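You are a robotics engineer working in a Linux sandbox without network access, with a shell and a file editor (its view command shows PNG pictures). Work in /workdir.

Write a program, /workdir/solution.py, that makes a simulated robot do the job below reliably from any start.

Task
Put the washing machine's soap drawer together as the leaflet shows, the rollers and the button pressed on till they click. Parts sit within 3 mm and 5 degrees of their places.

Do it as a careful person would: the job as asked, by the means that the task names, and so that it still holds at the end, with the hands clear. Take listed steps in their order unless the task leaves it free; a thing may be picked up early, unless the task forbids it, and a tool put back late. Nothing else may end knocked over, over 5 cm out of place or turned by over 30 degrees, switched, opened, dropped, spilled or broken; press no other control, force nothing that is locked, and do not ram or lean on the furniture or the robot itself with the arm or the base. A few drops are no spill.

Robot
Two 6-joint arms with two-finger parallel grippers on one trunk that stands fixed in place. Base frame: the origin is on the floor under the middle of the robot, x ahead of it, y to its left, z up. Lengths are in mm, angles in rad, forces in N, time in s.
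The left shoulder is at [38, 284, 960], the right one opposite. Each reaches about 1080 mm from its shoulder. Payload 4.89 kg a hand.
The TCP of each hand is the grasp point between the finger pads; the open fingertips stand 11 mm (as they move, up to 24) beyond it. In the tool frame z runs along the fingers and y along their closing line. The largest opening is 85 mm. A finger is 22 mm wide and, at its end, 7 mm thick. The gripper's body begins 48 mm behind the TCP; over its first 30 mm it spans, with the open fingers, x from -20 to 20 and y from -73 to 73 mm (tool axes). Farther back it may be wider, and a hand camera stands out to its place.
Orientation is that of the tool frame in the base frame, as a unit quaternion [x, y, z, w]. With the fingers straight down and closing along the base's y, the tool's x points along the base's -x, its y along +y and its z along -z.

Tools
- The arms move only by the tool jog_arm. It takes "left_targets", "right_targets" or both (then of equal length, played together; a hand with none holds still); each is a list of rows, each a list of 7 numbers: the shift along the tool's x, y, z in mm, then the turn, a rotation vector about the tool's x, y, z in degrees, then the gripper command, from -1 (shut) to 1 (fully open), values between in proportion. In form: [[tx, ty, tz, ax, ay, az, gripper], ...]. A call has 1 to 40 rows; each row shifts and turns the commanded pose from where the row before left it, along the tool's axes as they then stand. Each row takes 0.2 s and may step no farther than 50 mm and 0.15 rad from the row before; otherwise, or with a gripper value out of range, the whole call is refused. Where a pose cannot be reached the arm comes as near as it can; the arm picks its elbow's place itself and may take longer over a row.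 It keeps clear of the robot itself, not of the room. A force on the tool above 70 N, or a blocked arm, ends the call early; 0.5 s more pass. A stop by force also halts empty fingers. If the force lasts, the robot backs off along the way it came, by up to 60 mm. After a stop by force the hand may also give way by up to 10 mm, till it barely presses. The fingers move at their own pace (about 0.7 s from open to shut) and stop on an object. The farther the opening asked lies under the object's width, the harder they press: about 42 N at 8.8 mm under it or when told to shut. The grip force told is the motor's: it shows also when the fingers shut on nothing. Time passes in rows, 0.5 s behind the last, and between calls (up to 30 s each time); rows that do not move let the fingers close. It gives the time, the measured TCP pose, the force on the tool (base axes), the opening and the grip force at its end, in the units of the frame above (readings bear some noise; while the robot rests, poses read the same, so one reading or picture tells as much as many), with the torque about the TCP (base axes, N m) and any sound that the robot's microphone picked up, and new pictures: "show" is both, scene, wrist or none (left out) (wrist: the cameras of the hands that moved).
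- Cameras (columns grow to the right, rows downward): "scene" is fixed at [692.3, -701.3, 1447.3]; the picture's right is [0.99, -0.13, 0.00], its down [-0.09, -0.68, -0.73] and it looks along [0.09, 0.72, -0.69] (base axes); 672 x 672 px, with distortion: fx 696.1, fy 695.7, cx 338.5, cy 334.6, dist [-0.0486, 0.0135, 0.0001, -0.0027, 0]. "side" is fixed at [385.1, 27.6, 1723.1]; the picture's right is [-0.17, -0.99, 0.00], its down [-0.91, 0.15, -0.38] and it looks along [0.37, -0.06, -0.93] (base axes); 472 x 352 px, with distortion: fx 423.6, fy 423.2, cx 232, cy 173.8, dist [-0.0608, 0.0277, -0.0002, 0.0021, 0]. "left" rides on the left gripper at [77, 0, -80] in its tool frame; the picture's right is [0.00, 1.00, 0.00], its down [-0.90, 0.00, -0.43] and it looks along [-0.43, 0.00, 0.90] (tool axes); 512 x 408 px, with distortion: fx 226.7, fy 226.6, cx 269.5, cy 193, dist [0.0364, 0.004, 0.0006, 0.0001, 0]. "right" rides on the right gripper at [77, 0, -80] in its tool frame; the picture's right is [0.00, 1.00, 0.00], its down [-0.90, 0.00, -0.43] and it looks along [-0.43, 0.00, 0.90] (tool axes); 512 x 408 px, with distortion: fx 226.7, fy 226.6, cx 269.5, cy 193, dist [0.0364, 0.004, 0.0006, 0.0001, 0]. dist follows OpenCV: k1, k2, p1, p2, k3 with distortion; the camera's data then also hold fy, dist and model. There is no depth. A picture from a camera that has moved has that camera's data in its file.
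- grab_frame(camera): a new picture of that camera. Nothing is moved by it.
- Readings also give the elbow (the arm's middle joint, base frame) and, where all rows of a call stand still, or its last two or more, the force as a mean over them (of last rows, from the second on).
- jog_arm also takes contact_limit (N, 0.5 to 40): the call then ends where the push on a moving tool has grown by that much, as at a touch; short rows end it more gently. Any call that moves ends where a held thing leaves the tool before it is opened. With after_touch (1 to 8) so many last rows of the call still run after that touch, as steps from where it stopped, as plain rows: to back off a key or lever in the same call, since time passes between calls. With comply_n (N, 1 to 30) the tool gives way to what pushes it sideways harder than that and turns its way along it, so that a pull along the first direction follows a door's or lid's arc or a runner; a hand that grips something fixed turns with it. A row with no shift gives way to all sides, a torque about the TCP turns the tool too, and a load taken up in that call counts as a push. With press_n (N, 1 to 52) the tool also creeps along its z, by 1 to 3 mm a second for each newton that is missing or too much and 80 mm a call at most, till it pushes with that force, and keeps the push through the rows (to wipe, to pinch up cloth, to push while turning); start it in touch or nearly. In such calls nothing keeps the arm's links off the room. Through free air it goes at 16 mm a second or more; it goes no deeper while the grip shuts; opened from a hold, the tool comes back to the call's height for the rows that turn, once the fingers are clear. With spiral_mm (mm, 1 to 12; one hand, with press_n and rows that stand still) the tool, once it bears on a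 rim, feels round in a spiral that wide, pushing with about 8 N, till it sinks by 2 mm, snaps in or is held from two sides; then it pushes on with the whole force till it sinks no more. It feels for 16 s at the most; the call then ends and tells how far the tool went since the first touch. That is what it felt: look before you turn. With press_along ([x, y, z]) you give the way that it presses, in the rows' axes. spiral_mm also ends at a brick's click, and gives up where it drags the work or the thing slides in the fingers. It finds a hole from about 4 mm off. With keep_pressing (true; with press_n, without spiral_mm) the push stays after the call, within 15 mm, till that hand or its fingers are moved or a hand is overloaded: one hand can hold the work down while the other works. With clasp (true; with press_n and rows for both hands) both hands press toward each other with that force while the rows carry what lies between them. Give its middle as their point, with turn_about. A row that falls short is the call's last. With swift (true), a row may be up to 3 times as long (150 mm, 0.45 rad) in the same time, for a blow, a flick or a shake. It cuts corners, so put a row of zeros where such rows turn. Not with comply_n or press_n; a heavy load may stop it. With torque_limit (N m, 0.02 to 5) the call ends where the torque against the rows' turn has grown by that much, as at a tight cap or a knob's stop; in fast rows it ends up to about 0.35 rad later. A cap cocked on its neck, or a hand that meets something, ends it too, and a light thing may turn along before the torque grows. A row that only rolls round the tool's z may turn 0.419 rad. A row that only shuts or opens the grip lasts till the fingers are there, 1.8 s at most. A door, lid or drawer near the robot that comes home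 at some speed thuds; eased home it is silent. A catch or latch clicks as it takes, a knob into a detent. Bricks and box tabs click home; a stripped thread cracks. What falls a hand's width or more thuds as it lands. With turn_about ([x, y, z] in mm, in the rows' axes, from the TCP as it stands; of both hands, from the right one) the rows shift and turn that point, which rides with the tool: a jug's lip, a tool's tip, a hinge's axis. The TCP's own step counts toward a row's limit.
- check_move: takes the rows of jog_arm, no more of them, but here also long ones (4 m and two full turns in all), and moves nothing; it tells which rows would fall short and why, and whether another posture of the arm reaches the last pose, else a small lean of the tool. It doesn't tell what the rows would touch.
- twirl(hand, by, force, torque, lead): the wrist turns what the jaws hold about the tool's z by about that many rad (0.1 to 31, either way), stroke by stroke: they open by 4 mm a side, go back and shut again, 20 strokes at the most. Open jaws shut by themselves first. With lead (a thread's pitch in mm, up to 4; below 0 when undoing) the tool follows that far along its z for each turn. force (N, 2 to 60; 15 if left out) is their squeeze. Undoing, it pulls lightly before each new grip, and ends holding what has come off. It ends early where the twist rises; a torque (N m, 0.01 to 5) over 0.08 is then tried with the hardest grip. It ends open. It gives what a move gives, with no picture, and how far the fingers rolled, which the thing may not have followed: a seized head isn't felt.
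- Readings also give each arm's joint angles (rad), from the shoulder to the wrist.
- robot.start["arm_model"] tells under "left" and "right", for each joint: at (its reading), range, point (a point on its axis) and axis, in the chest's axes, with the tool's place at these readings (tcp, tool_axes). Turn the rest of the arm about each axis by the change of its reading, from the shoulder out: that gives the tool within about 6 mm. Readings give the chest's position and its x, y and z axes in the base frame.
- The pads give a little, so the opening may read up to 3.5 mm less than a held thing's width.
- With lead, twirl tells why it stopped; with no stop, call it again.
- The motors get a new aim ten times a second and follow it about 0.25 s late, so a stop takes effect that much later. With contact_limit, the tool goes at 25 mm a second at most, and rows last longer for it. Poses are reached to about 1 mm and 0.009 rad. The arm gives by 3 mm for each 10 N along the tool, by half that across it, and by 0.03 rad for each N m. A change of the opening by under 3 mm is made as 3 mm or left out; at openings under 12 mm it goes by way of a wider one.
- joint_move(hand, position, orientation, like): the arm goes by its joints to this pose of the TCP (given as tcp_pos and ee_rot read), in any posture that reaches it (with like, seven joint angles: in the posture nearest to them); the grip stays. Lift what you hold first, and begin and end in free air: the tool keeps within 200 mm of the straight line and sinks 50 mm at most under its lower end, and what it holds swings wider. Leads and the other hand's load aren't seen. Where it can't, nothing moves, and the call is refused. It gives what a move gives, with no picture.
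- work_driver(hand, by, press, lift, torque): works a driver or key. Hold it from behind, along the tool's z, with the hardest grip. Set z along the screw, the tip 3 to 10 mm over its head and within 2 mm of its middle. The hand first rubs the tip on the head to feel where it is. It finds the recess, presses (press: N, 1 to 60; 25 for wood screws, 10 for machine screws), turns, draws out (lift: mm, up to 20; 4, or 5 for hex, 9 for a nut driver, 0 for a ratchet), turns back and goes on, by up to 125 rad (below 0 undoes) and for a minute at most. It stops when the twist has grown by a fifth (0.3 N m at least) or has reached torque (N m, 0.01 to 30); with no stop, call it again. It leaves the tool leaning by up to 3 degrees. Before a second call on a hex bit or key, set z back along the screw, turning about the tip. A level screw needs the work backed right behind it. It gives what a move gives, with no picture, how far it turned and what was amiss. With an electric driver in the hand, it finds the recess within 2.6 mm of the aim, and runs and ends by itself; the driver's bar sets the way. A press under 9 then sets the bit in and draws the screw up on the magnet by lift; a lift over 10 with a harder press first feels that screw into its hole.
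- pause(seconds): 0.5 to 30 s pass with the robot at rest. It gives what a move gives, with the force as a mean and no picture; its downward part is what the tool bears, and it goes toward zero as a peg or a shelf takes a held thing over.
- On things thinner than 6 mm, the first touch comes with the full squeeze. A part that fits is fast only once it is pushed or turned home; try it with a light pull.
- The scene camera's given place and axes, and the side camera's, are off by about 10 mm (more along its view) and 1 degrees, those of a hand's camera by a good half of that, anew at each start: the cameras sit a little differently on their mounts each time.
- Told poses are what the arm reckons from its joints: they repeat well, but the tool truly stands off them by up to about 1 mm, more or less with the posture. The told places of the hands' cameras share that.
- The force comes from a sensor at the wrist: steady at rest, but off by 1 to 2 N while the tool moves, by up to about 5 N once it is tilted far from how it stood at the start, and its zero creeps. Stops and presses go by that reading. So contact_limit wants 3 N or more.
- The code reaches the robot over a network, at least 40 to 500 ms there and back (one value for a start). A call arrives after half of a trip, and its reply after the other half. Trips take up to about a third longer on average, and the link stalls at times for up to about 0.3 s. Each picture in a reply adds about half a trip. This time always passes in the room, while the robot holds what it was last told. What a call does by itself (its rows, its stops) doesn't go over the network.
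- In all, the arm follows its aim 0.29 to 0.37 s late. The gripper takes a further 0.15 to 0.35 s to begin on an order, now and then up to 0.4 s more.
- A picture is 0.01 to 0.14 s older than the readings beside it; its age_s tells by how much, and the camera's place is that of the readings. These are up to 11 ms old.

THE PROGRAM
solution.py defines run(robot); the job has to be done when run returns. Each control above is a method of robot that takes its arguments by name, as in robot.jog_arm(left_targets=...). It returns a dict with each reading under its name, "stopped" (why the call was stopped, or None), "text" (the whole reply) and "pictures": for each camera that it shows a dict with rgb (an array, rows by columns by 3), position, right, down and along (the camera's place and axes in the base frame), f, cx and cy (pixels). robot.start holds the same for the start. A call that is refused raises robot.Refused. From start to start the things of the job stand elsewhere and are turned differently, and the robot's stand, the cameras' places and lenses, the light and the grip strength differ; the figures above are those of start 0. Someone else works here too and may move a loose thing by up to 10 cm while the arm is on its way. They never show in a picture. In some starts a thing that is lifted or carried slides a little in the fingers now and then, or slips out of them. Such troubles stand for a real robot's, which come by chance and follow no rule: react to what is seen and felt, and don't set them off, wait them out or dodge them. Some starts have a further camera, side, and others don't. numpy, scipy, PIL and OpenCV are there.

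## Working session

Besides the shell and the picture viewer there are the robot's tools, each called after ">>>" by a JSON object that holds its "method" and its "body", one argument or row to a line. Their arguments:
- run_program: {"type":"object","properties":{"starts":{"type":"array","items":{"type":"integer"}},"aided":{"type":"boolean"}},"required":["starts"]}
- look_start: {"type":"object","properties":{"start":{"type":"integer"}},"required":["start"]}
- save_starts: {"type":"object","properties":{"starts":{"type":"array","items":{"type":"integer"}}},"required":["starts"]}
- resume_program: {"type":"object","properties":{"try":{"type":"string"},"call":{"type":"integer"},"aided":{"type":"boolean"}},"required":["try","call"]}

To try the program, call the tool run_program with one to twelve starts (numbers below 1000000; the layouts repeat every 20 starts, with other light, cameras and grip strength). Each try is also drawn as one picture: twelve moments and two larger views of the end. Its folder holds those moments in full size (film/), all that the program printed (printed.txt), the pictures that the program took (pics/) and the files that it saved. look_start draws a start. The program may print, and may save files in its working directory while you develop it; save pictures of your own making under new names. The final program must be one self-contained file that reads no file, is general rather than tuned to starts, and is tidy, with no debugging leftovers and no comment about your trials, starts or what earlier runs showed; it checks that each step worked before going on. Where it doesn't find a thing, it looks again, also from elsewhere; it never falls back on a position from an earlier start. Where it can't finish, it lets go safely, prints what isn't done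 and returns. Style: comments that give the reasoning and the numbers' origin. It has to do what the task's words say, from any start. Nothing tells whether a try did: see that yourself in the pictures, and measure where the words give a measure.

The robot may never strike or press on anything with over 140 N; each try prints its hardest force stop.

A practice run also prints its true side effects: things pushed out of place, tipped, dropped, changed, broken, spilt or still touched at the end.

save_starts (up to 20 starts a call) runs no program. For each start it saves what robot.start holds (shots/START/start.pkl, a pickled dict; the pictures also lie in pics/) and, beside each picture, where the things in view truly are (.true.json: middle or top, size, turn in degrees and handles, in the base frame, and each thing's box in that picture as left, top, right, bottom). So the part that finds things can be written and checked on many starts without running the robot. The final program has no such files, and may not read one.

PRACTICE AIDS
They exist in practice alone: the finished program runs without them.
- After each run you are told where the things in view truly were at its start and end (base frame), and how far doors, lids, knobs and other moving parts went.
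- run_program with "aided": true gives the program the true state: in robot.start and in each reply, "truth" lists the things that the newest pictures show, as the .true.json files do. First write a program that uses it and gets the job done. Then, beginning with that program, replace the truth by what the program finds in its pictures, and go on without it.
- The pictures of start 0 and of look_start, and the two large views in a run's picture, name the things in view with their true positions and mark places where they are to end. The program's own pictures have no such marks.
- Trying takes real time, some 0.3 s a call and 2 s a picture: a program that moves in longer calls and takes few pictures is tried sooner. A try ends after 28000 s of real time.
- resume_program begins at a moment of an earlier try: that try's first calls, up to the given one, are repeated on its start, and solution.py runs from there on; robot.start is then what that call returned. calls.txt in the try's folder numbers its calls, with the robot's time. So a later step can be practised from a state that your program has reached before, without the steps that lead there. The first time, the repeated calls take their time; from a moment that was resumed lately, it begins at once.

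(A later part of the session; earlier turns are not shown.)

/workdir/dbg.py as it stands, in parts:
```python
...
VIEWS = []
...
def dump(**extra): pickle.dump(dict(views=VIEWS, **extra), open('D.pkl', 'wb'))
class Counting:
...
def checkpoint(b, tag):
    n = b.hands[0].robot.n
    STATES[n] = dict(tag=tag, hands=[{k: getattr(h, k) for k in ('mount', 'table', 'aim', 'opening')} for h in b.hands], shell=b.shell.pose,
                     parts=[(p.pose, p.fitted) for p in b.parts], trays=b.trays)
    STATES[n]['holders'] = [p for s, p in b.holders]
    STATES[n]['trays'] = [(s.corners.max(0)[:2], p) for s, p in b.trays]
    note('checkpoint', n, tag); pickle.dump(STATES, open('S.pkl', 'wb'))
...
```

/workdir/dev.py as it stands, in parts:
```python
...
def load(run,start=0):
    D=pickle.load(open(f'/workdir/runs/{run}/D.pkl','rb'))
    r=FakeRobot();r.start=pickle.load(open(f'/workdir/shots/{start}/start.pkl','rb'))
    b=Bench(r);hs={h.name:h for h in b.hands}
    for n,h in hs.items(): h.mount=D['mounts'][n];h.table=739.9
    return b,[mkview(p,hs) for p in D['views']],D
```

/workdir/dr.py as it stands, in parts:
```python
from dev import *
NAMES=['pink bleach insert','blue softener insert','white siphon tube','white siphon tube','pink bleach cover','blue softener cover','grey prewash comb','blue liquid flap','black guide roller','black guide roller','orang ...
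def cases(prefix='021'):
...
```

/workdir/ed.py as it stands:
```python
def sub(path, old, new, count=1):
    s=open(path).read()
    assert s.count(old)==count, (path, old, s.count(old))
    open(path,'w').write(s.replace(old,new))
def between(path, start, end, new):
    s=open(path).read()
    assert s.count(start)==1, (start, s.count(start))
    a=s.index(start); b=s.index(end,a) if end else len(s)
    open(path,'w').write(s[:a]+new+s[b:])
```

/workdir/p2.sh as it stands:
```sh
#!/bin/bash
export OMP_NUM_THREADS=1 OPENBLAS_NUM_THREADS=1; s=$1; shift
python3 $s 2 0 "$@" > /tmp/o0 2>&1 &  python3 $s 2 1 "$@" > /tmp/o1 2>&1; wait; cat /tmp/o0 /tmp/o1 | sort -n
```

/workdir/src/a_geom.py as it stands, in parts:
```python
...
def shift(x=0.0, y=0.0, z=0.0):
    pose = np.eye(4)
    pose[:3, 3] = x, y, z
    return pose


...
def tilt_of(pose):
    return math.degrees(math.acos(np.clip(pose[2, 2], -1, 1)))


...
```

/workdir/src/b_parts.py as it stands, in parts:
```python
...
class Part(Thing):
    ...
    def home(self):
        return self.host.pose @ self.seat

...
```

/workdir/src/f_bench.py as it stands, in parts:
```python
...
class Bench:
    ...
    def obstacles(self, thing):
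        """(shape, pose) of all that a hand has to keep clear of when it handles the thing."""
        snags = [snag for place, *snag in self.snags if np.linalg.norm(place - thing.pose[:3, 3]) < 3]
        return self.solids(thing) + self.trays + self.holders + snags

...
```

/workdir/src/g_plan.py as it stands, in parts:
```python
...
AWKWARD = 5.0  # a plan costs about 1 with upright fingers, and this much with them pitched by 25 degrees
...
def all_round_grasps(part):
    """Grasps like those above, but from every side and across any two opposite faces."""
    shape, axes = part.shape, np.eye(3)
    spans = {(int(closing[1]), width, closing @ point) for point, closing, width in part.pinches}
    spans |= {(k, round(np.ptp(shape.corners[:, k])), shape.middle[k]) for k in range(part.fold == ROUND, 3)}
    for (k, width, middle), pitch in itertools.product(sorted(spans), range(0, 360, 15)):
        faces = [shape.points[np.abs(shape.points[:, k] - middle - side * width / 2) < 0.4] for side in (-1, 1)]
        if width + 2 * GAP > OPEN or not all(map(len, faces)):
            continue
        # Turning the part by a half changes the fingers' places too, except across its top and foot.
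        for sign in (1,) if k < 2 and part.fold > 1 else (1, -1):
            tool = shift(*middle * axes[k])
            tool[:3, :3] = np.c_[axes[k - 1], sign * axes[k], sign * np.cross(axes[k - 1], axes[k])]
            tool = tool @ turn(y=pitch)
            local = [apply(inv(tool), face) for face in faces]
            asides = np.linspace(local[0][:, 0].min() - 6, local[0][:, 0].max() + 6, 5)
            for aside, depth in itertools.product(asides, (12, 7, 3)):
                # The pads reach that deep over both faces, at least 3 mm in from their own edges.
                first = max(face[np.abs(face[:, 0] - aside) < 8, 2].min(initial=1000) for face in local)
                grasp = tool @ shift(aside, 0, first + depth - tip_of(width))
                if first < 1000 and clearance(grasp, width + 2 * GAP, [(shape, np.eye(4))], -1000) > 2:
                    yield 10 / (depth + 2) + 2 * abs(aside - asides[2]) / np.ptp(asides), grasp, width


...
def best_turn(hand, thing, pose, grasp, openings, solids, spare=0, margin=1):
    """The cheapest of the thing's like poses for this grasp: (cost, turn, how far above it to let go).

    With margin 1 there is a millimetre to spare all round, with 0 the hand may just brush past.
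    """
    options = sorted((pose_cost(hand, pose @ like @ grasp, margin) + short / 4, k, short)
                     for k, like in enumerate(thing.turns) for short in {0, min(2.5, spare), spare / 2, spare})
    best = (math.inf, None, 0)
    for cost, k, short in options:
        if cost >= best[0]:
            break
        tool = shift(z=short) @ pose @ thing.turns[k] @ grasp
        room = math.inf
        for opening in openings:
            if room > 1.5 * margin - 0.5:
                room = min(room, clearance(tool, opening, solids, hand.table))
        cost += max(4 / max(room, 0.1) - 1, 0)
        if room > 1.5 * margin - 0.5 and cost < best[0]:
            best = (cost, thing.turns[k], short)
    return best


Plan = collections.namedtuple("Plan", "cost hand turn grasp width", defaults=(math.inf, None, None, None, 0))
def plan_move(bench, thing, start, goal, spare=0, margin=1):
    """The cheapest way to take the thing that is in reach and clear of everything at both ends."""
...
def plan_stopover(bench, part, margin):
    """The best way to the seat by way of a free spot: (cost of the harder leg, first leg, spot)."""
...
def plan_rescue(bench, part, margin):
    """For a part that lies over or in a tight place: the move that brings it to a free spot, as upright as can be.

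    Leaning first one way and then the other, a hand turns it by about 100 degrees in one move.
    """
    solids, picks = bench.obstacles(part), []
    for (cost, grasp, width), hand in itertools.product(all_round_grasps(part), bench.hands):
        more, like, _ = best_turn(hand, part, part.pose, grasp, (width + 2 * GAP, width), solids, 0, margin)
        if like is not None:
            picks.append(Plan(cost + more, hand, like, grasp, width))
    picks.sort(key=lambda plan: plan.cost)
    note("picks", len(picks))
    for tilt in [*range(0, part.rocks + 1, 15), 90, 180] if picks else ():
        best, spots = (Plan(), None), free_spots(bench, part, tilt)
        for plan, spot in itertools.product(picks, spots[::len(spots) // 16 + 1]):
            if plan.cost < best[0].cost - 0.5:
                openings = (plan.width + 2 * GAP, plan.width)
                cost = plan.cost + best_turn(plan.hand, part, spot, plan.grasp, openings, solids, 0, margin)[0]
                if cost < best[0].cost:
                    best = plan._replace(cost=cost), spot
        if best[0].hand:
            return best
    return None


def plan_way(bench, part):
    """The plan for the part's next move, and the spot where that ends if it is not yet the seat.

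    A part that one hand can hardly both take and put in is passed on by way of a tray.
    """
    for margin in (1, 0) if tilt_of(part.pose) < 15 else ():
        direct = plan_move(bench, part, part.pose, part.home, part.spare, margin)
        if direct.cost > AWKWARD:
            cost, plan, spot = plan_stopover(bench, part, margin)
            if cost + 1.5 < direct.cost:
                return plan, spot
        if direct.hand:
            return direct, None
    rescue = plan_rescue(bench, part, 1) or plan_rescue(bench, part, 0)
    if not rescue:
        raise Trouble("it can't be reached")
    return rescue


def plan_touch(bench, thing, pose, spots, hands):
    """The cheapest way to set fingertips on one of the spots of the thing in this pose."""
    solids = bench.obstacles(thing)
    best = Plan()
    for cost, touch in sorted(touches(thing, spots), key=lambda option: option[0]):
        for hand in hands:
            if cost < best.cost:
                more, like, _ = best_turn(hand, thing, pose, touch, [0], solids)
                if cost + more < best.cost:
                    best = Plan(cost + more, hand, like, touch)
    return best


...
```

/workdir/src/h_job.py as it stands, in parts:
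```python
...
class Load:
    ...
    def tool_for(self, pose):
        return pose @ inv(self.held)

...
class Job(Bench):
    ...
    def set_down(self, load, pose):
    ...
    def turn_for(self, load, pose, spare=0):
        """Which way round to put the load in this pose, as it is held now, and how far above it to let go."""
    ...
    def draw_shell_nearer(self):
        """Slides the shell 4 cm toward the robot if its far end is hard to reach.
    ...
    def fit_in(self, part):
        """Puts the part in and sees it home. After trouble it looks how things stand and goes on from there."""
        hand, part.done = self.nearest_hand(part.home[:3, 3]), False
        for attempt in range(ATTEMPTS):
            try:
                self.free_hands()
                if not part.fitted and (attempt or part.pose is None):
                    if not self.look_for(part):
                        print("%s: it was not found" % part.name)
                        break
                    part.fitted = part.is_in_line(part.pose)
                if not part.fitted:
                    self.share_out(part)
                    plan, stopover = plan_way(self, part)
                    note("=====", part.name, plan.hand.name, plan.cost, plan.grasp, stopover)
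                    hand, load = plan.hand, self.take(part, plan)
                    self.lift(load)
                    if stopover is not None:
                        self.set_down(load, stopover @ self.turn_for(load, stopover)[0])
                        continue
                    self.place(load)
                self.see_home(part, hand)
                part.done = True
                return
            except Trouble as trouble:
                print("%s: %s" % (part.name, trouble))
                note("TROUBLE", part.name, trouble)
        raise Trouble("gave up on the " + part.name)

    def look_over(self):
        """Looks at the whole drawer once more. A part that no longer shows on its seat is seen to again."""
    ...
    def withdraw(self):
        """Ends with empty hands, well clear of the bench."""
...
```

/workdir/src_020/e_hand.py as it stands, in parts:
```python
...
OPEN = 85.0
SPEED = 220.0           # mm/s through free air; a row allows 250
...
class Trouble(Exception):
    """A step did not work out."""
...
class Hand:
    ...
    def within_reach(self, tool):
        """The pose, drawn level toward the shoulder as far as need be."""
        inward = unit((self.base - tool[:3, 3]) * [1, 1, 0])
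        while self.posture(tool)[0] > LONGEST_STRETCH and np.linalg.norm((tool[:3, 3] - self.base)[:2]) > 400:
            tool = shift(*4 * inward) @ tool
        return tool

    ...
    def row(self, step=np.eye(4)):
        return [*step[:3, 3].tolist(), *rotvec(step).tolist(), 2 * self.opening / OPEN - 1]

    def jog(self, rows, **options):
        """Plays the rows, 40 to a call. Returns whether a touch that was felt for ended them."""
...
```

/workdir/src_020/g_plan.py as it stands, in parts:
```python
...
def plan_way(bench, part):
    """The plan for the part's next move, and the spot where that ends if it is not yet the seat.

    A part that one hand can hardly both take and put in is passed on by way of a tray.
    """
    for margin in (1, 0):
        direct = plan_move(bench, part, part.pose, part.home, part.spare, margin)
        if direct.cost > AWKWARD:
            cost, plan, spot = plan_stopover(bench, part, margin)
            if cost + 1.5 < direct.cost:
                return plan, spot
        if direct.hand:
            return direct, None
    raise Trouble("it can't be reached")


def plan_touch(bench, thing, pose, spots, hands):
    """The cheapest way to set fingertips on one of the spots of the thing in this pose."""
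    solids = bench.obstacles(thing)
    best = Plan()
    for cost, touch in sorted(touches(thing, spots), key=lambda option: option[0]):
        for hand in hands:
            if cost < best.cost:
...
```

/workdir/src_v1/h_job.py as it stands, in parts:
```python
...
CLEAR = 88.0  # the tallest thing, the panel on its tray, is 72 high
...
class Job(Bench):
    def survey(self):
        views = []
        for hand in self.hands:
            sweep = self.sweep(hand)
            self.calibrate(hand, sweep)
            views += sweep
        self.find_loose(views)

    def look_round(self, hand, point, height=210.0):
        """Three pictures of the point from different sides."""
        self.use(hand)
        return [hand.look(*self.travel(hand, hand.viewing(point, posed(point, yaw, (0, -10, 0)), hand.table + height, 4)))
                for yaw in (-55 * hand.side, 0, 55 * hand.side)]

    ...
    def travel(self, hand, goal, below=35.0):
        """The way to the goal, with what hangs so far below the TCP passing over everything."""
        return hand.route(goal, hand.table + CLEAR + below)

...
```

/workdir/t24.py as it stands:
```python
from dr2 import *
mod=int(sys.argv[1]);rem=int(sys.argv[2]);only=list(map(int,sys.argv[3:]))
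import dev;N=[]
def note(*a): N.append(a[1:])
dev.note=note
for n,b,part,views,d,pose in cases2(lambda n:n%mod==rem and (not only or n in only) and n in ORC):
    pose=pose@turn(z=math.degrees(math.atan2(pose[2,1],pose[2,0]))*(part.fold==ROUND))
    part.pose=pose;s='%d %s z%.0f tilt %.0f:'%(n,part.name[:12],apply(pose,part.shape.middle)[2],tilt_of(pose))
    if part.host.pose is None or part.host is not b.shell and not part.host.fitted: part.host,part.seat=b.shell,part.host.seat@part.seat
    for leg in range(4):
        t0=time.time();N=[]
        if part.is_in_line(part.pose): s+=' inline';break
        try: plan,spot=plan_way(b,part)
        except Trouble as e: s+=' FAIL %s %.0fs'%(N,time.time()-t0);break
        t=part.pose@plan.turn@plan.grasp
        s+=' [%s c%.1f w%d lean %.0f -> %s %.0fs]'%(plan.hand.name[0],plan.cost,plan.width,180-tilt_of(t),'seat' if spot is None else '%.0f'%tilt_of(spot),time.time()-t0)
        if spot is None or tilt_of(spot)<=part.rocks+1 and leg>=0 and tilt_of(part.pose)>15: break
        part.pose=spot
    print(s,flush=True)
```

```bash
cd /workdir && cat > /tmp/e10.py <<'E'
from ed import *
G='src/g_plan.py'
sub(G,'(12, 7, 3)):','(12, 7, 3, 1.5)):')
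sub(G,'''    solids, picks = bench.obstacles(part), []
''','''    solids, picks = bench.obstacles(part), []
    slack = shift(z=1.5)  # the fingertips may come down on what the part lies on
''')
sub(G,'best_turn(hand, part, part.pose, grasp, (width','best_turn(hand, part, slack @ part.pose, grasp, (width')
sub(G,'best_turn(plan.hand, part, spot, plan.grasp','best_turn(plan.hand, part, slack @ spot, plan.grasp')
between(G,'    for margin in (1, 0) if','def plan_touch','''    for margin in (1, 0):
        if tilt_of(part.pose) < 15:
            direct = plan_move(bench, part, part.pose, part.home, part.spare, margin)
            if direct.cost > AWKWARD:
                cost, plan, spot = plan_stopover(bench, part, margin)
                if cost + 1.5 < direct.cost:
                    return plan, spot
            if direct.hand:
                return direct, None
        if part.astray or not margin:
            plan, spot = plan_rescue(bench, part, margin)
            if plan.hand:
                return plan, spot
    raise Trouble("it can't be reached")


''')
sub(G,'''            return best
    return None
''','''            return best
    return Plan(), None
''')
sub('src/h_job.py','self.set_down(load, stopover @ self.turn_for(load, stopover)[0])','self.set_down(load, stopover @ self.turn_for(load, shift(z=3) @ stopover)[0])')
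E
PYTHONPATH=. python3 /tmp/e10.py && cat > exp9.py <<'E'
# induced drops, then the real recovery
SHARE=0.45
_place=Job.place;DROP={};RES=[]
def _pl(self,load):
    p,hand=load.thing,load.hand
    if DROP.pop(p.name,None):
        like,_=self.turn_for(load,p.home,p.spare)
        high=max(p.entry+15,hand.table+CLEAR-p.home[2,3])
        goal=hand.within_reach(load.tool_for(shift(z=high)@p.home@like))
        rows=hand.rows(self.travel(hand,goal,load.corners),SPEED)
        n=int(min(RNG.uniform(0,1.2),1)*len(rows))
        hand.opening=min(OPEN,load.width+14)
        rows=(rows+[hand.row()]*2)[:n+2]
        for r in rows[max(n-2,0):]: r[6]=2*hand.opening/OPEN-1
        hand.jog(rows);hand.jog([hand.row()]*3)
        note('DROP',p.name,load.pose,n,len(rows));RES.append(p.name)
        raise Trouble('dropped on purpose')
    _place(self,load)
Job.place=_pl
_ff=Job.find_fallen
def _f2(self,part,place):
    self.nf=getattr(self,'nf',0)+1
    if self.nf>9: return None
    r=_ff(self,part,place);T=[(t['centre'],t['tilt']) for t in VIEWS[-1]['truth'] or [] if t['name']==TN[self.parts.index(part)]]
    note('   truth',T);return r
Job.find_fallen=_f2
TN=['pink bleach insert','blue softener insert','white siphon tube','white siphon tube','pink bleach cover','blue softener cover','grey prewash comb','blue liquid flap','black guide roller','black guide roller','orange release button','white front panel']
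def run(robot):
    global RNG
    b=Job(Counting(robot));t0=time.time()
    RNG=np.random.default_rng(int(robot.start['pictures']['scene']['rgb'].astype(int).sum()))
    for p in b.parts: DROP[p.name]=RNG.random()<SHARE
    try:
        b.survey();b.draw_shell_nearer()
        for p in b.parts:
            if p.host is not b.shell and not p.host.done: continue
            checkpoint(b,p.name);b.nf=0;t1=time.time()
            try: b.fit_in(p)
            except Trouble as e: print(e)
            if p.name in RES: print('RESULT',p.name,p.done,round(time.time()-t1),'s')
        b.look_over() if all(p.done for p in b.parts) else 0
    except Trouble as e: print('TROUBLE',e)
    finally: dump(mounts={h.name:h.mount for h in b.hands},shell=b.shell.pose)
    b.withdraw()
    print('real',round(time.time()-t0),'not done',[p.name for p in b.parts if not p.done])
E
./mk.sh dbg.py exp9.py && timeout 500 ./p2.sh t24.py 3 4 13 21 23 30 6 39 47 48 45 49
```

```text
3 comb z748 tilt 102: [r c4.3 w48 lean 13 -> 90 4s] [l c5.1 w48 lean 45 -> 0 4s]
4 flap z745 tilt 90: [r c4.0 w56 lean 15 -> 90 3s] [l c5.0 w48 lean 45 -> 0 4s]
6 right roller z747 tilt 1: [r c8.6 w18 lean 24 -> seat 32s]
13 flap z746 tilt 90: [r c44.5 w48 lean 45 -> 0 9s]
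21 flap z745 tilt 90: [r c9.4 w48 lean 45 -> 90 3s] [l c5.0 w48 lean 45 -> 0 4s]
23 right roller z751 tilt 3: [r c3.8 w18 lean 3 -> 0 44s] [r c2.4 w18 lean 0 -> seat 2s]
30 comb z742 tilt 89: [l c3.7 w48 lean 1 -> 90 5s] [l c5.1 w48 lean 45 -> 0 4s]
39 comb z740 tilt 91: [l c5.3 w56 lean 1 -> 90 4s] [l c5.1 w48 lean 45 -> 0 4s]
45 pink cover z751 tilt 180: [l c5.0 w44 lean 30 -> 90 4s] [l c2.8 w44 lean 45 -> 0 4s]
47 comb z750 tilt 81: [l c7.4 w48 lean 54 -> 90 4s] [l c5.2 w48 lean 45 -> 0 3s]
48 flap z748 tilt 74: [r c4.5 w22 lean 29 -> 0 5s]
49 left roller z749 tilt 89: [l c2.3 w15 lean 1 -> 90 101s] [r c4.6 w18 lean 45 -> 0 22s]
```

>>> {"method": "run_program", "body": {
  "starts": [200,201,203,205],
  "aided": true
}}

```text
start 200: the program ran to its end; ended at 1914 s after 537 calls; force stops 0; side effects: none; picture: runs/022_start200/film.png
truly, at the start (base frame, mm): soap drawer shell middle [810.0, -38.0, 765.0], turned -89.0 degrees; blue softener insert middle [814.0, 147.0, 766.0], turned -95.0 degrees; white siphon tube middle [656.0, 160.0, 774.0], turned -95.0 degrees; blue softener cover middle [726.0, 154.0, 750.0], turned -95.0 degrees; pink bleach insert middle [872.0, 338.0, 762.0], turned 92.0 degrees; white siphon tube middle [664.0, 250.0, 774.0], turned -95.0 degrees; pink bleach cover middle [734.0, 244.0, 750.0], turned -95.0 degrees; blue liquid flap middle [749.0, -330.0, 772.0], turned -91.0 degrees; grey prewash comb middle [750.0, -230.0, 772.0], turned -91.0 degrees; white front panel middle [818.0, -281.0, 778.0], turned -91.0 degrees; black guide roller middle [690.0, -220.0, 751.0], turned -91.0 degrees; black guide roller middle [689.0, -340.0, 751.0], turned -91.0 degrees; orange release button middle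 [689.0, -280.0, 752.0], turned -91.0 degrees; panel tray middle [749.0, -280.0, 749.0], turned -91.0 degrees; cup tray middle [744.0, 198.0, 746.0], turned -95.0 degrees
truly, at the end (base frame, mm): soap drawer shell middle [810.0, -38.0, 765.0], turned -88.0 degrees; blue softener insert middle [761.0, -40.0, 766.0], turned -88.0 degrees; white siphon tube middle [847.0, -38.0, 780.0], turned -105.0 degrees; blue softener cover middle [761.0, -40.0, 788.0], turned -88.0 degrees; pink bleach insert middle [847.0, -38.0, 766.0], turned -88.0 degrees; white siphon tube middle [762.0, -41.0, 780.0], turned -121.0 degrees; pink bleach cover middle [847.0, -38.0, 788.0], turned -88.0 degrees; blue liquid flap middle [841.0, 13.0, 772.0], turned -88.0 degrees; grey prewash comb middle [794.0, -90.0, 772.0], turned -88.0 degrees; white front panel middle [890.0, -237.0, 760.0], turned -135.0 degrees; black guide roller middle [900.0, 57.0, 770.0], turned -90.0 degrees; black guide roller middle [906.0, -127.0, 770.0], turned 3.0 degrees; orange release button middle [900.0, -35.0, 784.0], turned -98.0 degrees; panel tray middle [749.0, -280.0, 749.0], turned -91.0 degrees; cup tray middle [744.0, 198.0, 746.0], turned -95.0 degrees
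pink insert: dropped on purpose
RESULT pink insert True 297 s
blue insert: dropped on purpose
RESULT blue insert True 259 s
blue cover: dropped on purpose
RESULT blue cover True 281 s
left roller: dropped on purpose
RESULT left roller True 302 s
button: dropped on purpose
RESULT button True 255 s
panel: dropped on purpose
panel: it is not where it was
panel: it is not where it was
panel: it can't be reached
panel: it can't be reached
panel: it was not found
gave up on the panel
RESULT panel False 1017 s
real 2999 not done ['panel']

start 201: the program ran to its end; ended at 2398 s after 522 calls; force stops 0; side effects: none; picture: runs/022_start201/film.png
truly, at the start (base frame, mm): soap drawer shell middle [695.0, 21.0, 765.0], turned -179.0 degrees; blue softener insert middle [824.0, 215.0, 766.0], turned -90.0 degrees; white siphon tube middle [666.0, 215.0, 774.0], turned -90.0 degrees; blue softener cover middle [736.0, 215.0, 750.0], turned -90.0 degrees; pink bleach insert middle [686.0, 407.0, 762.0], turned 83.0 degrees; white siphon tube middle [666.0, 305.0, 774.0], turned -90.0 degrees; pink bleach cover middle [795.0, 314.0, 750.0], turned 165.0 degrees; blue liquid flap middle [751.0, -281.0, 772.0], turned -94.0 degrees; grey prewash comb middle [758.0, -181.0, 772.0], turned -94.0 degrees; white front panel middle [823.0, -236.0, 778.0], turned -94.0 degrees; black guide roller middle [698.0, -167.0, 751.0], turned -94.0 degrees; black guide roller middle [691.0, -287.0, 751.0], turned -94.0 degrees; orange release button middle [694.0, -227.0, 752.0], turned -94.0 degrees; cup tray middle [750.0, 260.0, 746.0], turned -90.0 degrees; panel tray middle [754.0, -231.0, 749.0], turned -94.0 degrees
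truly, at the end (base frame, mm): soap drawer shell middle [733.0, 20.0, 765.0], turned 176.0 degrees; blue softener insert middle [841.0, 238.0, 770.0], turned 152.0 degrees; white siphon tube middle [666.0, 215.0, 774.0], turned -90.0 degrees; blue softener cover middle [735.0, 216.0, 750.0], turned -89.0 degrees; pink bleach insert middle [782.0, 36.0, 787.0], turned 176.0 degrees; white siphon tube middle [666.0, 305.0, 774.0], turned -90.0 degrees; pink bleach cover middle [796.0, 314.0, 750.0], turned 165.0 degrees; blue liquid flap middle [782.0, -16.0, 772.0], turned -4.0 degrees; grey prewash comb middle [684.0, 42.0, 772.0], turned -4.0 degrees; white front panel middle [742.0, 134.0, 774.0], turned 176.0 degrees; black guide roller middle [635.0, -66.0, 770.0], turned -6.0 degrees; black guide roller middle [818.0, -80.0, 770.0], turned -77.0 degrees; orange release button middle [727.0, -70.0, 784.0], turned -7.0 degrees; cup tray middle [750.0, 260.0, 746.0], turned -90.0 degrees; panel tray middle [754.0, -231.0, 749.0], turned -94.0 degrees
pink insert: it is not where it was
pink insert: dropped on purpose
pink insert: it can't be reached
pink insert: it can't be reached
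pink insert: it can't be reached
pink insert: it can't be reached
pink insert: it can't be reached
pink insert: it can't be reached
pink insert: it can't be reached
gave up on the pink insert
RESULT pink insert False 1329 s
blue insert: dropped on purpose
blue insert: it can't be reached
blue insert: it can't be put there as it is held
blue insert: it can't be reached
blue insert: it can't be reached
blue insert: it can't be put there as it is held
blue insert: it can't be put there as it is held
blue insert: it can't be reached
blue insert: it can't be reached
gave up on the blue insert
RESULT blue insert False 1321 s
left roller: dropped on purpose
RESULT left roller True 189 s
right roller: dropped on purpose
RESULT right roller True 209 s
button: dropped on purpose
RESULT button True 154 s
panel: dropped on purpose
RESULT panel True 440 s
real 3965 not done ['pink insert', 'blue insert', 'tube in the pink insert', 'tube in the blue insert', 'pink cover', 'blue cover']

start 203: the program ran to its end; ended at 1441 s after 459 calls; force stops 0; side effects: none; picture: runs/022_start203/film.png
truly, at the start (base frame, mm): soap drawer shell middle [797.0, 29.0, 765.0], turned -88.0 degrees; blue softener insert middle [824.0, 215.0, 766.0], turned -90.0 degrees; white siphon tube middle [666.0, 215.0, 774.0], turned -90.0 degrees; blue softener cover middle [736.0, 215.0, 750.0], turned -90.0 degrees; pink bleach insert middle [768.0, 295.0, 766.0], turned 170.0 degrees; white siphon tube middle [666.0, 305.0, 774.0], turned -90.0 degrees; pink bleach cover middle [768.0, 423.0, 747.0], turned -65.0 degrees; blue liquid flap middle [780.0, -281.0, 772.0], turned -79.0 degrees; grey prewash comb middle [761.0, -182.0, 772.0], turned -79.0 degrees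; white front panel middle [838.0, -219.0, 778.0], turned -79.0 degrees; black guide roller middle [700.0, -184.0, 751.0], turned -79.0 degrees; black guide roller middle [723.0, -302.0, 751.0], turned -79.0 degrees; orange release button middle [711.0, -243.0, 752.0], turned -79.0 degrees; cup tray middle [750.0, 260.0, 746.0], turned -90.0 degrees; panel tray middle [770.0, -231.0, 749.0], turned -79.0 degrees
truly, at the end (base frame, mm): soap drawer shell middle [801.0, 30.0, 765.0], turned -87.0 degrees; blue softener insert middle [751.0, 27.0, 766.0], turned -87.0 degrees; white siphon tube middle [838.0, 30.0, 780.0], turned -106.0 degrees; blue softener cover middle [752.0, 27.0, 788.0], turned -88.0 degrees; pink bleach insert middle [838.0, 31.0, 766.0], turned 93.0 degrees; white siphon tube middle [752.0, 26.0, 780.0], turned -101.0 degrees; pink bleach cover middle [838.0, 31.0, 788.0], turned -88.0 degrees; blue liquid flap middle [830.0, 82.0, 772.0], turned -87.0 degrees; grey prewash comb middle [785.0, -21.0, 772.0], turned -87.0 degrees; white front panel middle [687.0, 24.0, 774.0], turned -87.0 degrees; black guide roller middle [890.0, 126.0, 770.0], turned -105.0 degrees; black guide roller middle [898.0, -58.0, 770.0], turned 12.0 degrees; orange release button middle [891.0, 34.0, 784.0], turned -62.0 degrees; cup tray middle [750.0, 260.0, 746.0], turned -90.0 degrees; panel tray middle [770.0, -231.0, 749.0], turned -79.0 degrees
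left roller: dropped on purpose
left roller: it is not where it was
left roller: it is not where it was
left roller: it is not where it was
RESULT left roller True 1033 s
real 2087 not done []

start 205: the program ran to its end; ended at 2098 s after 549 calls; force stops 0; side effects: none; picture: runs/022_start205/film.png
truly, at the start (base frame, mm): soap drawer shell middle [770.0, -84.0, 765.0], turned -97.0 degrees; blue softener insert middle [837.0, 112.0, 766.0], turned -87.0 degrees; white siphon tube middle [679.0, 104.0, 774.0], turned -87.0 degrees; blue softener cover middle [749.0, 108.0, 750.0], turned -87.0 degrees; pink bleach insert middle [848.0, 332.0, 762.0], turned 108.0 degrees; white siphon tube middle [675.0, 194.0, 774.0], turned -87.0 degrees; pink bleach cover middle [740.0, 303.0, 747.0], turned -34.0 degrees; blue liquid flap middle [714.0, -385.0, 772.0], turned -96.0 degrees; grey prewash comb middle [725.0, -286.0, 772.0], turned -96.0 degrees; white front panel middle [788.0, -342.0, 778.0], turned -96.0 degrees; black guide roller middle [666.0, -269.0, 751.0], turned -96.0 degrees; black guide roller middle [654.0, -389.0, 751.0], turned -96.0 degrees; orange release button middle [660.0, -329.0, 752.0], turned -96.0 degrees; cup tray middle [761.0, 153.0, 746.0], turned -87.0 degrees; panel tray middle [719.0, -335.0, 749.0], turned -96.0 degrees
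truly, at the end (base frame, mm): soap drawer shell middle [771.0, -84.0, 765.0], turned -96.0 degrees; blue softener insert middle [722.0, -80.0, 766.0], turned -96.0 degrees; white siphon tube middle [808.0, -88.0, 780.0], turned -108.0 degrees; blue softener cover middle [722.0, -79.0, 788.0], turned -96.0 degrees; pink bleach insert middle [807.0, -89.0, 766.0], turned 84.0 degrees; white siphon tube middle [722.0, -80.0, 780.0], turned -97.0 degrees; pink bleach cover middle [807.0, -89.0, 788.0], turned -97.0 degrees; blue liquid flap middle [809.0, -37.0, 772.0], turned -97.0 degrees; grey prewash comb middle [748.0, -133.0, 772.0], turned 84.0 degrees; white front panel middle [658.0, -72.0, 774.0], turned -96.0 degrees; black guide roller middle [874.0, -3.0, 770.0], turned -149.0 degrees; black guide roller middle [701.0, -141.0, 753.0], turned -153.0 degrees; orange release button middle [860.0, -94.0, 784.0], turned -44.0 degrees; panel tray middle [719.0, -335.0, 749.0], turned -96.0 degrees
tube in the blue insert: dropped on purpose
RESULT tube in the blue insert True 207 s
comb: dropped on purpose
comb: the left hand did not get there: stopped in row 3 (left hand): the held thing left the tool; the commanded pose is now the measured one
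RESULT comb True 653 s
flap: dropped on purpose
RESULT flap True 232 s
right roller: dropped on purpose
right roller: the right hand did not get there: stopped in row 13 (right hand): the held thing left the tool; the commanded pose is now the measured one
right roller: the left hand did not get there: stopped in row 2 (left hand): the held thing left the tool; the commanded pose is now the measured one
right roller: it can't be reached
right roller: it can't be reached
right roller: it can't be reached
right roller: it can't be reached
right roller: it can't be reached
right roller: it was not found
gave up on the right roller
RESULT right roller False 1234 s
button: dropped on purpose
RESULT button True 209 s
real 3292 not done ['right roller']
```

```bash
cd /workdir && ls runs | tail -5 && for s in 200 201; do echo == $s; grep -E "DROP|fallen|truth|picks|=====|TROUBLE|confirm|met |gripped|seat" runs/022_start$s/log.txt | awk '/DROP/{p=1} p' | cut -c1-190 > /tmp/l$s; done; grep -n "DROP" /tmp/l200; sed -n '/DROP panel/,$p' /tmp/l200 | head -60; echo; sed -n '1,/DROP left/p' /tmp/l201 | head -110
```

```text
021_start4
022_start200
022_start201
022_start203
022_start205
== 200
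== 201
1:[28] DROP pink insert <862.89 187.71 828.13 yaw 1.86 rv [ 0.03 -0.35]> 2 4
16:[49] DROP blue insert <760.53 -39.20 827.55 yaw 1.18 rv [0.05 0.17]> 5 7
46:[88] DROP blue cover <760.77 -40.32 828.20 yaw 1.08 rv [-0.14  0.27]> 3 5
77:[128] DROP left roller <760.36 -128.16 828.25 yaw -49.95 rv [-0.03 -0.16]> 1 3
97:[156] DROP button <821.04 -126.62 828.12 yaw 10.69 rv [-0.16 -0.14]> 3 5
112:[177] DROP panel <713.56 -76.03 829.00 yaw 1.49 rv [ 0.03 -0.03]> 4 6
[177] DROP panel <713.56 -76.03 829.00 yaw 1.49 rv [ 0.03 -0.03]> 4 6
[177] TROUBLE panel dropped on purpose
[181] fallen panel 0.70 0.85 1.00 845 [ 716.12 -179.54  783.37] 77.06 [-0.96  0.18  0.22]
[185] fallen panel 0.29 0.42 0.81 855 [ 733.46 -175.06  786.36] 137.89 [ 0.67 -0.02 -0.74]
[185]    truth (((716.00 -180.00 783.00) 76))
[189] fallen panel 0.36 0.48 0.55 375 [ 706.97 -137.23  784.19] 159.19 [ 0.36 -0.01 -0.93]
[189]    truth (((716.00 -180.00 783.00) 76))
[193] fallen panel 0.72 0.91 1.00 427 [ 714.12 -176.93  775.02] 76.43 [-0.96  0.17  0.23]
[197] fallen panel 0.67 0.85 1.00 466 [ 714.42 -177.02  774.88] 76.25 [-0.96  0.17  0.24]
[197]    truth (((716.00 -180.00 783.00) 76))
[197] picks 242
[197] ===== panel right 1.26 <-14.49 2.68 34.00 yaw 75.00 rv [23.29 86.93]> <736.85 121.76 755.03 yaw 85.03 rv [-89.66   7.8 ]>
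[198] confirm 0.69 0.90 111 <747.88 -178.11 767.86 yaw 156.38 rv [-13.84 -74.99]>
[199] confirm 0.61 0.83 115 <748.62 -174.31 768.63 yaw 156.41 rv [-13.79 -74.99]>
[199] TROUBLE panel it is not where it was
[203] fallen panel 0.70 0.89 1.00 458 [ 714.41 -177.1   774.44] 76.59 [-0.96  0.18  0.23]
[207] fallen panel 0.67 0.86 1.00 460 [ 714.35 -176.96  774.63] 76.23 [-0.96  0.17  0.24]
[207]    truth (((716.00 -180.00 783.00) 76))
[207] picks 242
[207] ===== panel right 1.26 <-14.49 2.68 34.00 yaw 75.00 rv [23.29 86.93]> <736.85 121.76 755.03 yaw 85.03 rv [-89.66   7.8 ]>
[208] confirm 0.66 0.85 110 <747.83 -178.42 768.04 yaw 156.52 rv [-13.76 -74.98]>
[209] confirm 0.65 0.89 114 <748.73 -173.89 768.65 yaw 156.46 rv [-13.84 -74.96]>
[209] TROUBLE panel it is not where it was
[213] fallen panel 0.70 0.90 1.00 458 [ 714.33 -177.03  775.03] 76.19 [-0.96  0.17  0.24]
[217] fallen panel 0.63 0.77 1.00 981 [ 715.98 -179.53  783.26] 76.59 [-0.96  0.18  0.23]
[217]    truth (((716.00 -180.00 783.00) 76))
[217] picks 230
[217] ===== panel right 1.47 <8.12 9.68 34.00 yaw -45.00 rv [ 63.64 -63.64]> <823.50 -331.33 840.03 yaw 180.00 rv [-90.   0.]>
[218] confirm 0.69 0.85 292 <748.35 -185.46 775.50 yaw -23.62 rv [-13.95 -75.31]>
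[219] confirm 0.80 0.93 229 <748.93 -184.84 776.47 yaw -23.61 rv [-13.94 -75.31]>
[219] gripped 68.10 [-0.24 -3.51  0.16] [ 0.36  0.21  0.42  0.13 -0.01 -0.19]
[220] seat 0.53 0
[225] fallen panel 0.25 0.38 0.86 613 [ 929.57 -249.35  839.26] 107.91 [ 0.53 -0.79 -0.31]
[225]    truth (((890.00 -237.00 760.00) 86))
[229] fallen panel 0.24 0.28 0.66 875 [ 834.76 -311.73  841.11] 106.05 [-0.51 -0.81 -0.28]
[229]    truth (((890.00 -237.00 760.00) 86))
[233] fallen panel 0.67 0.83 1.00 1108 [ 890.36 -237.39  759.45] 87.44 [-0.71  0.7   0.04]
[237] fallen panel 0.67 0.86 1.00 1040 [ 890.04 -237.09  759.63] 87.22 [-0.71  0.7   0.05]
[237]    truth (((890.00 -237.00 760.00) 86))
[237] picks 126
[237] picks 136
[237] TROUBLE panel it can't be reached
[241] fallen panel 0.64 0.79 1.00 1087 [ 890.15 -237.21  759.38] 86.64 [-0.71  0.7   0.06]
[245] fallen panel 0.61 0.76 1.00 1043 [ 889.86 -237.21  759.64] 87.87 [-0.71  0.7   0.04]
[245]    truth (((890.00 -237.00 760.00) 86))
[245] picks 127
[245] picks 139
[245] TROUBLE panel it can't be reached

[34] DROP pink insert <695.17 -16.03 827.29 yaw 91.06 rv [ 0.1  -0.09]> 12 14
[34] TROUBLE pink insert dropped on purpose
[38] fallen pink insert 0.96 0.96 1.00 697 [739.56  38.79 787.16] 90.33 [-0.01  1.   -0.01]
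[42] fallen pink insert 0.87 0.89 0.99 884 [739.28  37.9  787.56] 90.27 [-0.02  1.   -0.  ]
[42]    truth (((739.00 39.00 787.00) 90))
[42] picks 1009
[42] picks 1141
[42] TROUBLE pink insert it can't be reached
[46] fallen pink insert 0.97 0.98 1.00 830 [739.23  37.78 787.41] 140.72 [-0.63 -0.01 -0.77]
[50] fallen pink insert 0.93 0.94 0.99 872 [739.2   37.87 787.63] 90.18 [-0.02  1.   -0.  ]
[50]    truth (((739.00 39.00 787.00) 90))
[50] picks 1015
[50] picks 1143
[50] TROUBLE pink insert it can't be reached
[54] fallen pink insert 0.95 0.96 1.00 832 [739.22  37.84 787.29] 140.66 [-0.63 -0.01 -0.77]
[58] fallen pink insert 0.90 0.92 0.99 883 [739.24  38.02 787.45] 90.05 [-0.02  1.   -0.  ]
[58]    truth (((739.00 39.00 787.00) 90))
[58] picks 1015
[58] picks 1141
[58] TROUBLE pink insert it can't be reached
[62] fallen pink insert 0.96 0.97 0.98 835 [739.32  37.8  787.52] 140.76 [-0.63 -0.01 -0.77]
[66] fallen pink insert 0.94 0.95 0.98 883 [739.28  37.78 787.21] 140.83 [-0.63 -0.02 -0.78]
[66]    truth (((739.00 39.00 787.00) 90))
[66] picks 904
[66] picks 979
[66] TROUBLE pink insert it can't be reached
[70] fallen pink insert 0.97 0.98 1.00 854 [739.39  37.91 787.2 ] 140.68 [-0.63 -0.01 -0.77]
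[74] fallen pink insert 0.91 0.92 1.00 881 [739.34  38.04 787.38] 140.67 [-0.63 -0.02 -0.77]
[74]    truth (((739.00 39.00 787.00) 90))
[74] picks 911
[74] picks 980
[74] TROUBLE pink insert it can't be reached
[78] fallen pink insert 0.96 0.98 0.98 853 [739.07  37.86 787.71] 140.72 [-0.63 -0.01 -0.77]
[82] fallen pink insert 0.93 0.95 1.00 883 [739.26  37.92 787.16] 140.74 [-0.63 -0.01 -0.77]
[82]    truth (((739.00 39.00 787.00) 90))
[82] picks 903
[82] picks 977
[82] TROUBLE pink insert it can't be reached
[86] fallen pink insert 0.92 0.94 0.98 857 [739.03  37.97 787.98] 89.86 [-0.01  1.    0.  ]
[90] fallen pink insert 0.94 0.96 0.98 879 [739.29  37.82 787.3 ] 140.74 [-0.63 -0.02 -0.77]
[90]    truth (((739.00 39.00 787.00) 90))
[90] picks 904
[90] picks 979
[90] TROUBLE pink insert it can't be reached
[90] ===== blue insert left 6.91 <-0.0 5.2 56.0 yaw -90.0 lean [-16.  -0.]> None
[91] confirm 0.94 0.94 334 <824.10 213.33 744.93 yaw 179.66 rv [-0.05 -0.03]>
[92] confirm 0.97 0.97 316 <823.68 212.99 745.03 yaw 179.55 rv [-0.07 -0.03]>
[92] gripped 56.00 [-1.03  0.34 -0.07] [ 0.14 -0.08  0.03  0.09  0.09  0.16]
[93] seat 2.78 10
[93] DROP blue insert <716.41 92.73 828.74 yaw 75.38 rv [ 0.05 -0.4 ]> 8 10
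[93] TROUBLE blue insert dropped on purpose
[97] fallen blue insert 0.91 0.91 0.94 1160 [841.03 234.02 771.05] 9.07 [-0.16 -0.    0.99]
[101] fallen blue insert 0.93 0.93 0.98 811 [840.5  234.36 771.1 ] 171.43 [ 0.15 -0.   -0.99]
[101]    truth (((840.00 236.00 770.00) 8))
[101] picks 290
[101] picks 295
[101] TROUBLE blue insert it can't be reached
[105] fallen blue insert 0.94 0.94 0.98 1091 [840.54 234.13 771.12] 8.94 [-0.16  0.    0.99]
[109] fallen blue insert 0.94 0.94 0.99 1011 [840.76 234.25 770.88] 8.81 [-0.15  0.01  0.99]
[109]    truth (((840.00 236.00 770.00) 8))
[109] ===== blue insert left 6.34 <-0.0 5.2 56.0 yaw -90.0 lean [-16.  -0.]> None
[110] confirm 0.97 0.97 328 <844.19 233.88 748.46 yaw -117.63 rv [-0.32 -8.8 ]>
[111] confirm 0.98 0.98 320 <844.31 233.90 749.10 yaw -117.62 rv [-0.32 -8.8 ]>
[111] gripped 56.00 [-1.38  0.89 -0.54] [ 0.21  0.37 -0.27 -0.02  0.03 -0.05]
[112] seat 2.74 10
[114] seat inf 0
[114] TROUBLE blue insert it can't be put there as it is held
[119] fallen blue insert 0.93 0.93 0.99 1088 [840.   235.27 770.94] 8.92 [-0.16 -0.    0.99]
[123] fallen blue insert 0.93 0.93 0.99 809 [839.95 235.03 770.37] 171.43 [ 0.15 -0.   -0.99]
[123]    truth (((840.00 237.00 770.00) 8))
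[123] picks 287
[123] picks 291
[123] TROUBLE blue insert it can't be reached
[127] fallen blue insert 0.94 0.94 0.99 1086 [839.96 235.03 770.64] 8.89 [-0.15  0.01  0.99]
[131] fallen blue insert 0.92 0.92 0.99 789 [839.96 235.04 770.43] 171.39 [ 0.15 -0.01 -0.99]
[131]    truth (((840.00 237.00 770.00) 8))
[131] picks 288
[131] picks 292
[131] TROUBLE blue insert it can't be reached
[135] fallen blue insert 0.94 0.94 0.99 1091 [840.07 235.11 770.38] 8.94 [-0.16  0.    0.99]
[139] fallen blue insert 0.94 0.94 0.99 1014 [840.19 235.16 770.15] 8.68 [-0.15  0.    0.99]
[139]    truth (((840.00 237.00 770.00) 8))
[139] ===== blue insert left 8.32 <-0.0 10.6 55.0 yaw -90.0 lean [-32.  -0.]> None
[140] confirm 0.97 0.97 319 <843.70 234.99 748.86 yaw 62.57 rv [-0.19 -8.69]>
[141] confirm 0.93 0.93 304 <843.67 234.75 749.01 yaw 62.57 rv [-0.19 -8.69]>
[141] gripped 56.00 [-2.31  0.03 -1.61] [0.23 0.21 0.26 0.03 0.03 0.1 ]
[142] seat 2.92 10
[144] seat inf 0
[144] TROUBLE blue insert it can't be put there as it is held
[149] fallen blue insert 0.93 0.93 0.98 848 [839.42 234.74 771.17] 171.15 [ 0.15 -0.01 -0.99]
[153] fallen blue insert 0.93 0.93 0.99 976 [839.61 234.83 770.56] 8.59 [-0.15  0.    0.99]
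[153]    truth (((839.00 236.00 770.00) 8))
[153] ===== blue insert left 9.92 <13.6 0.0 54.3 yaw 0.0 lean [ 0. 40.]> None
[154] confirm 0.97 0.97 192 <843.22 234.79 749.17 yaw 62.62 rv [-0.17 -8.59]>
[155] confirm 0.93 0.93 192 <843.13 235.11 749.27 yaw 62.58 rv [-0.17 -8.59]>
[155] gripped 44.00 [-1.72 -0.98  0.09] [ 0.12 -0.36  0.26 -0.08  0.02  0.29]
[156] seat 4.77 0
[158] seat 11.62 0
[160] seat inf 0
[160] TROUBLE blue insert it can't be put there as it is held
[165] fallen blue insert 0.94 0.94 0.99 1074 [841.51 236.21 771.1 ] 9.10 [-0.16  0.    0.99]
[169] fallen blue insert 0.93 0.93 0.99 1003 [841.5  236.12 770.81] 8.79 [-0.15  0.01  0.99]
[169]    truth (((841.00 238.00 770.00) 9))
[169] picks 288
[169] picks 293
[169] TROUBLE blue insert it can't be reached
[173] fallen blue insert 0.94 0.94 0.97 850 [841.48 236.27 771.18] 81.85 [ 0.87 -0.47  0.14]
[177] fallen blue insert 0.94 0.94 0.99 811 [841.37 236.19 770.75] 171.32 [ 0.15 -0.   -0.99]
[177]    truth (((841.00 238.00 770.00) 9))
[177] picks 289
```

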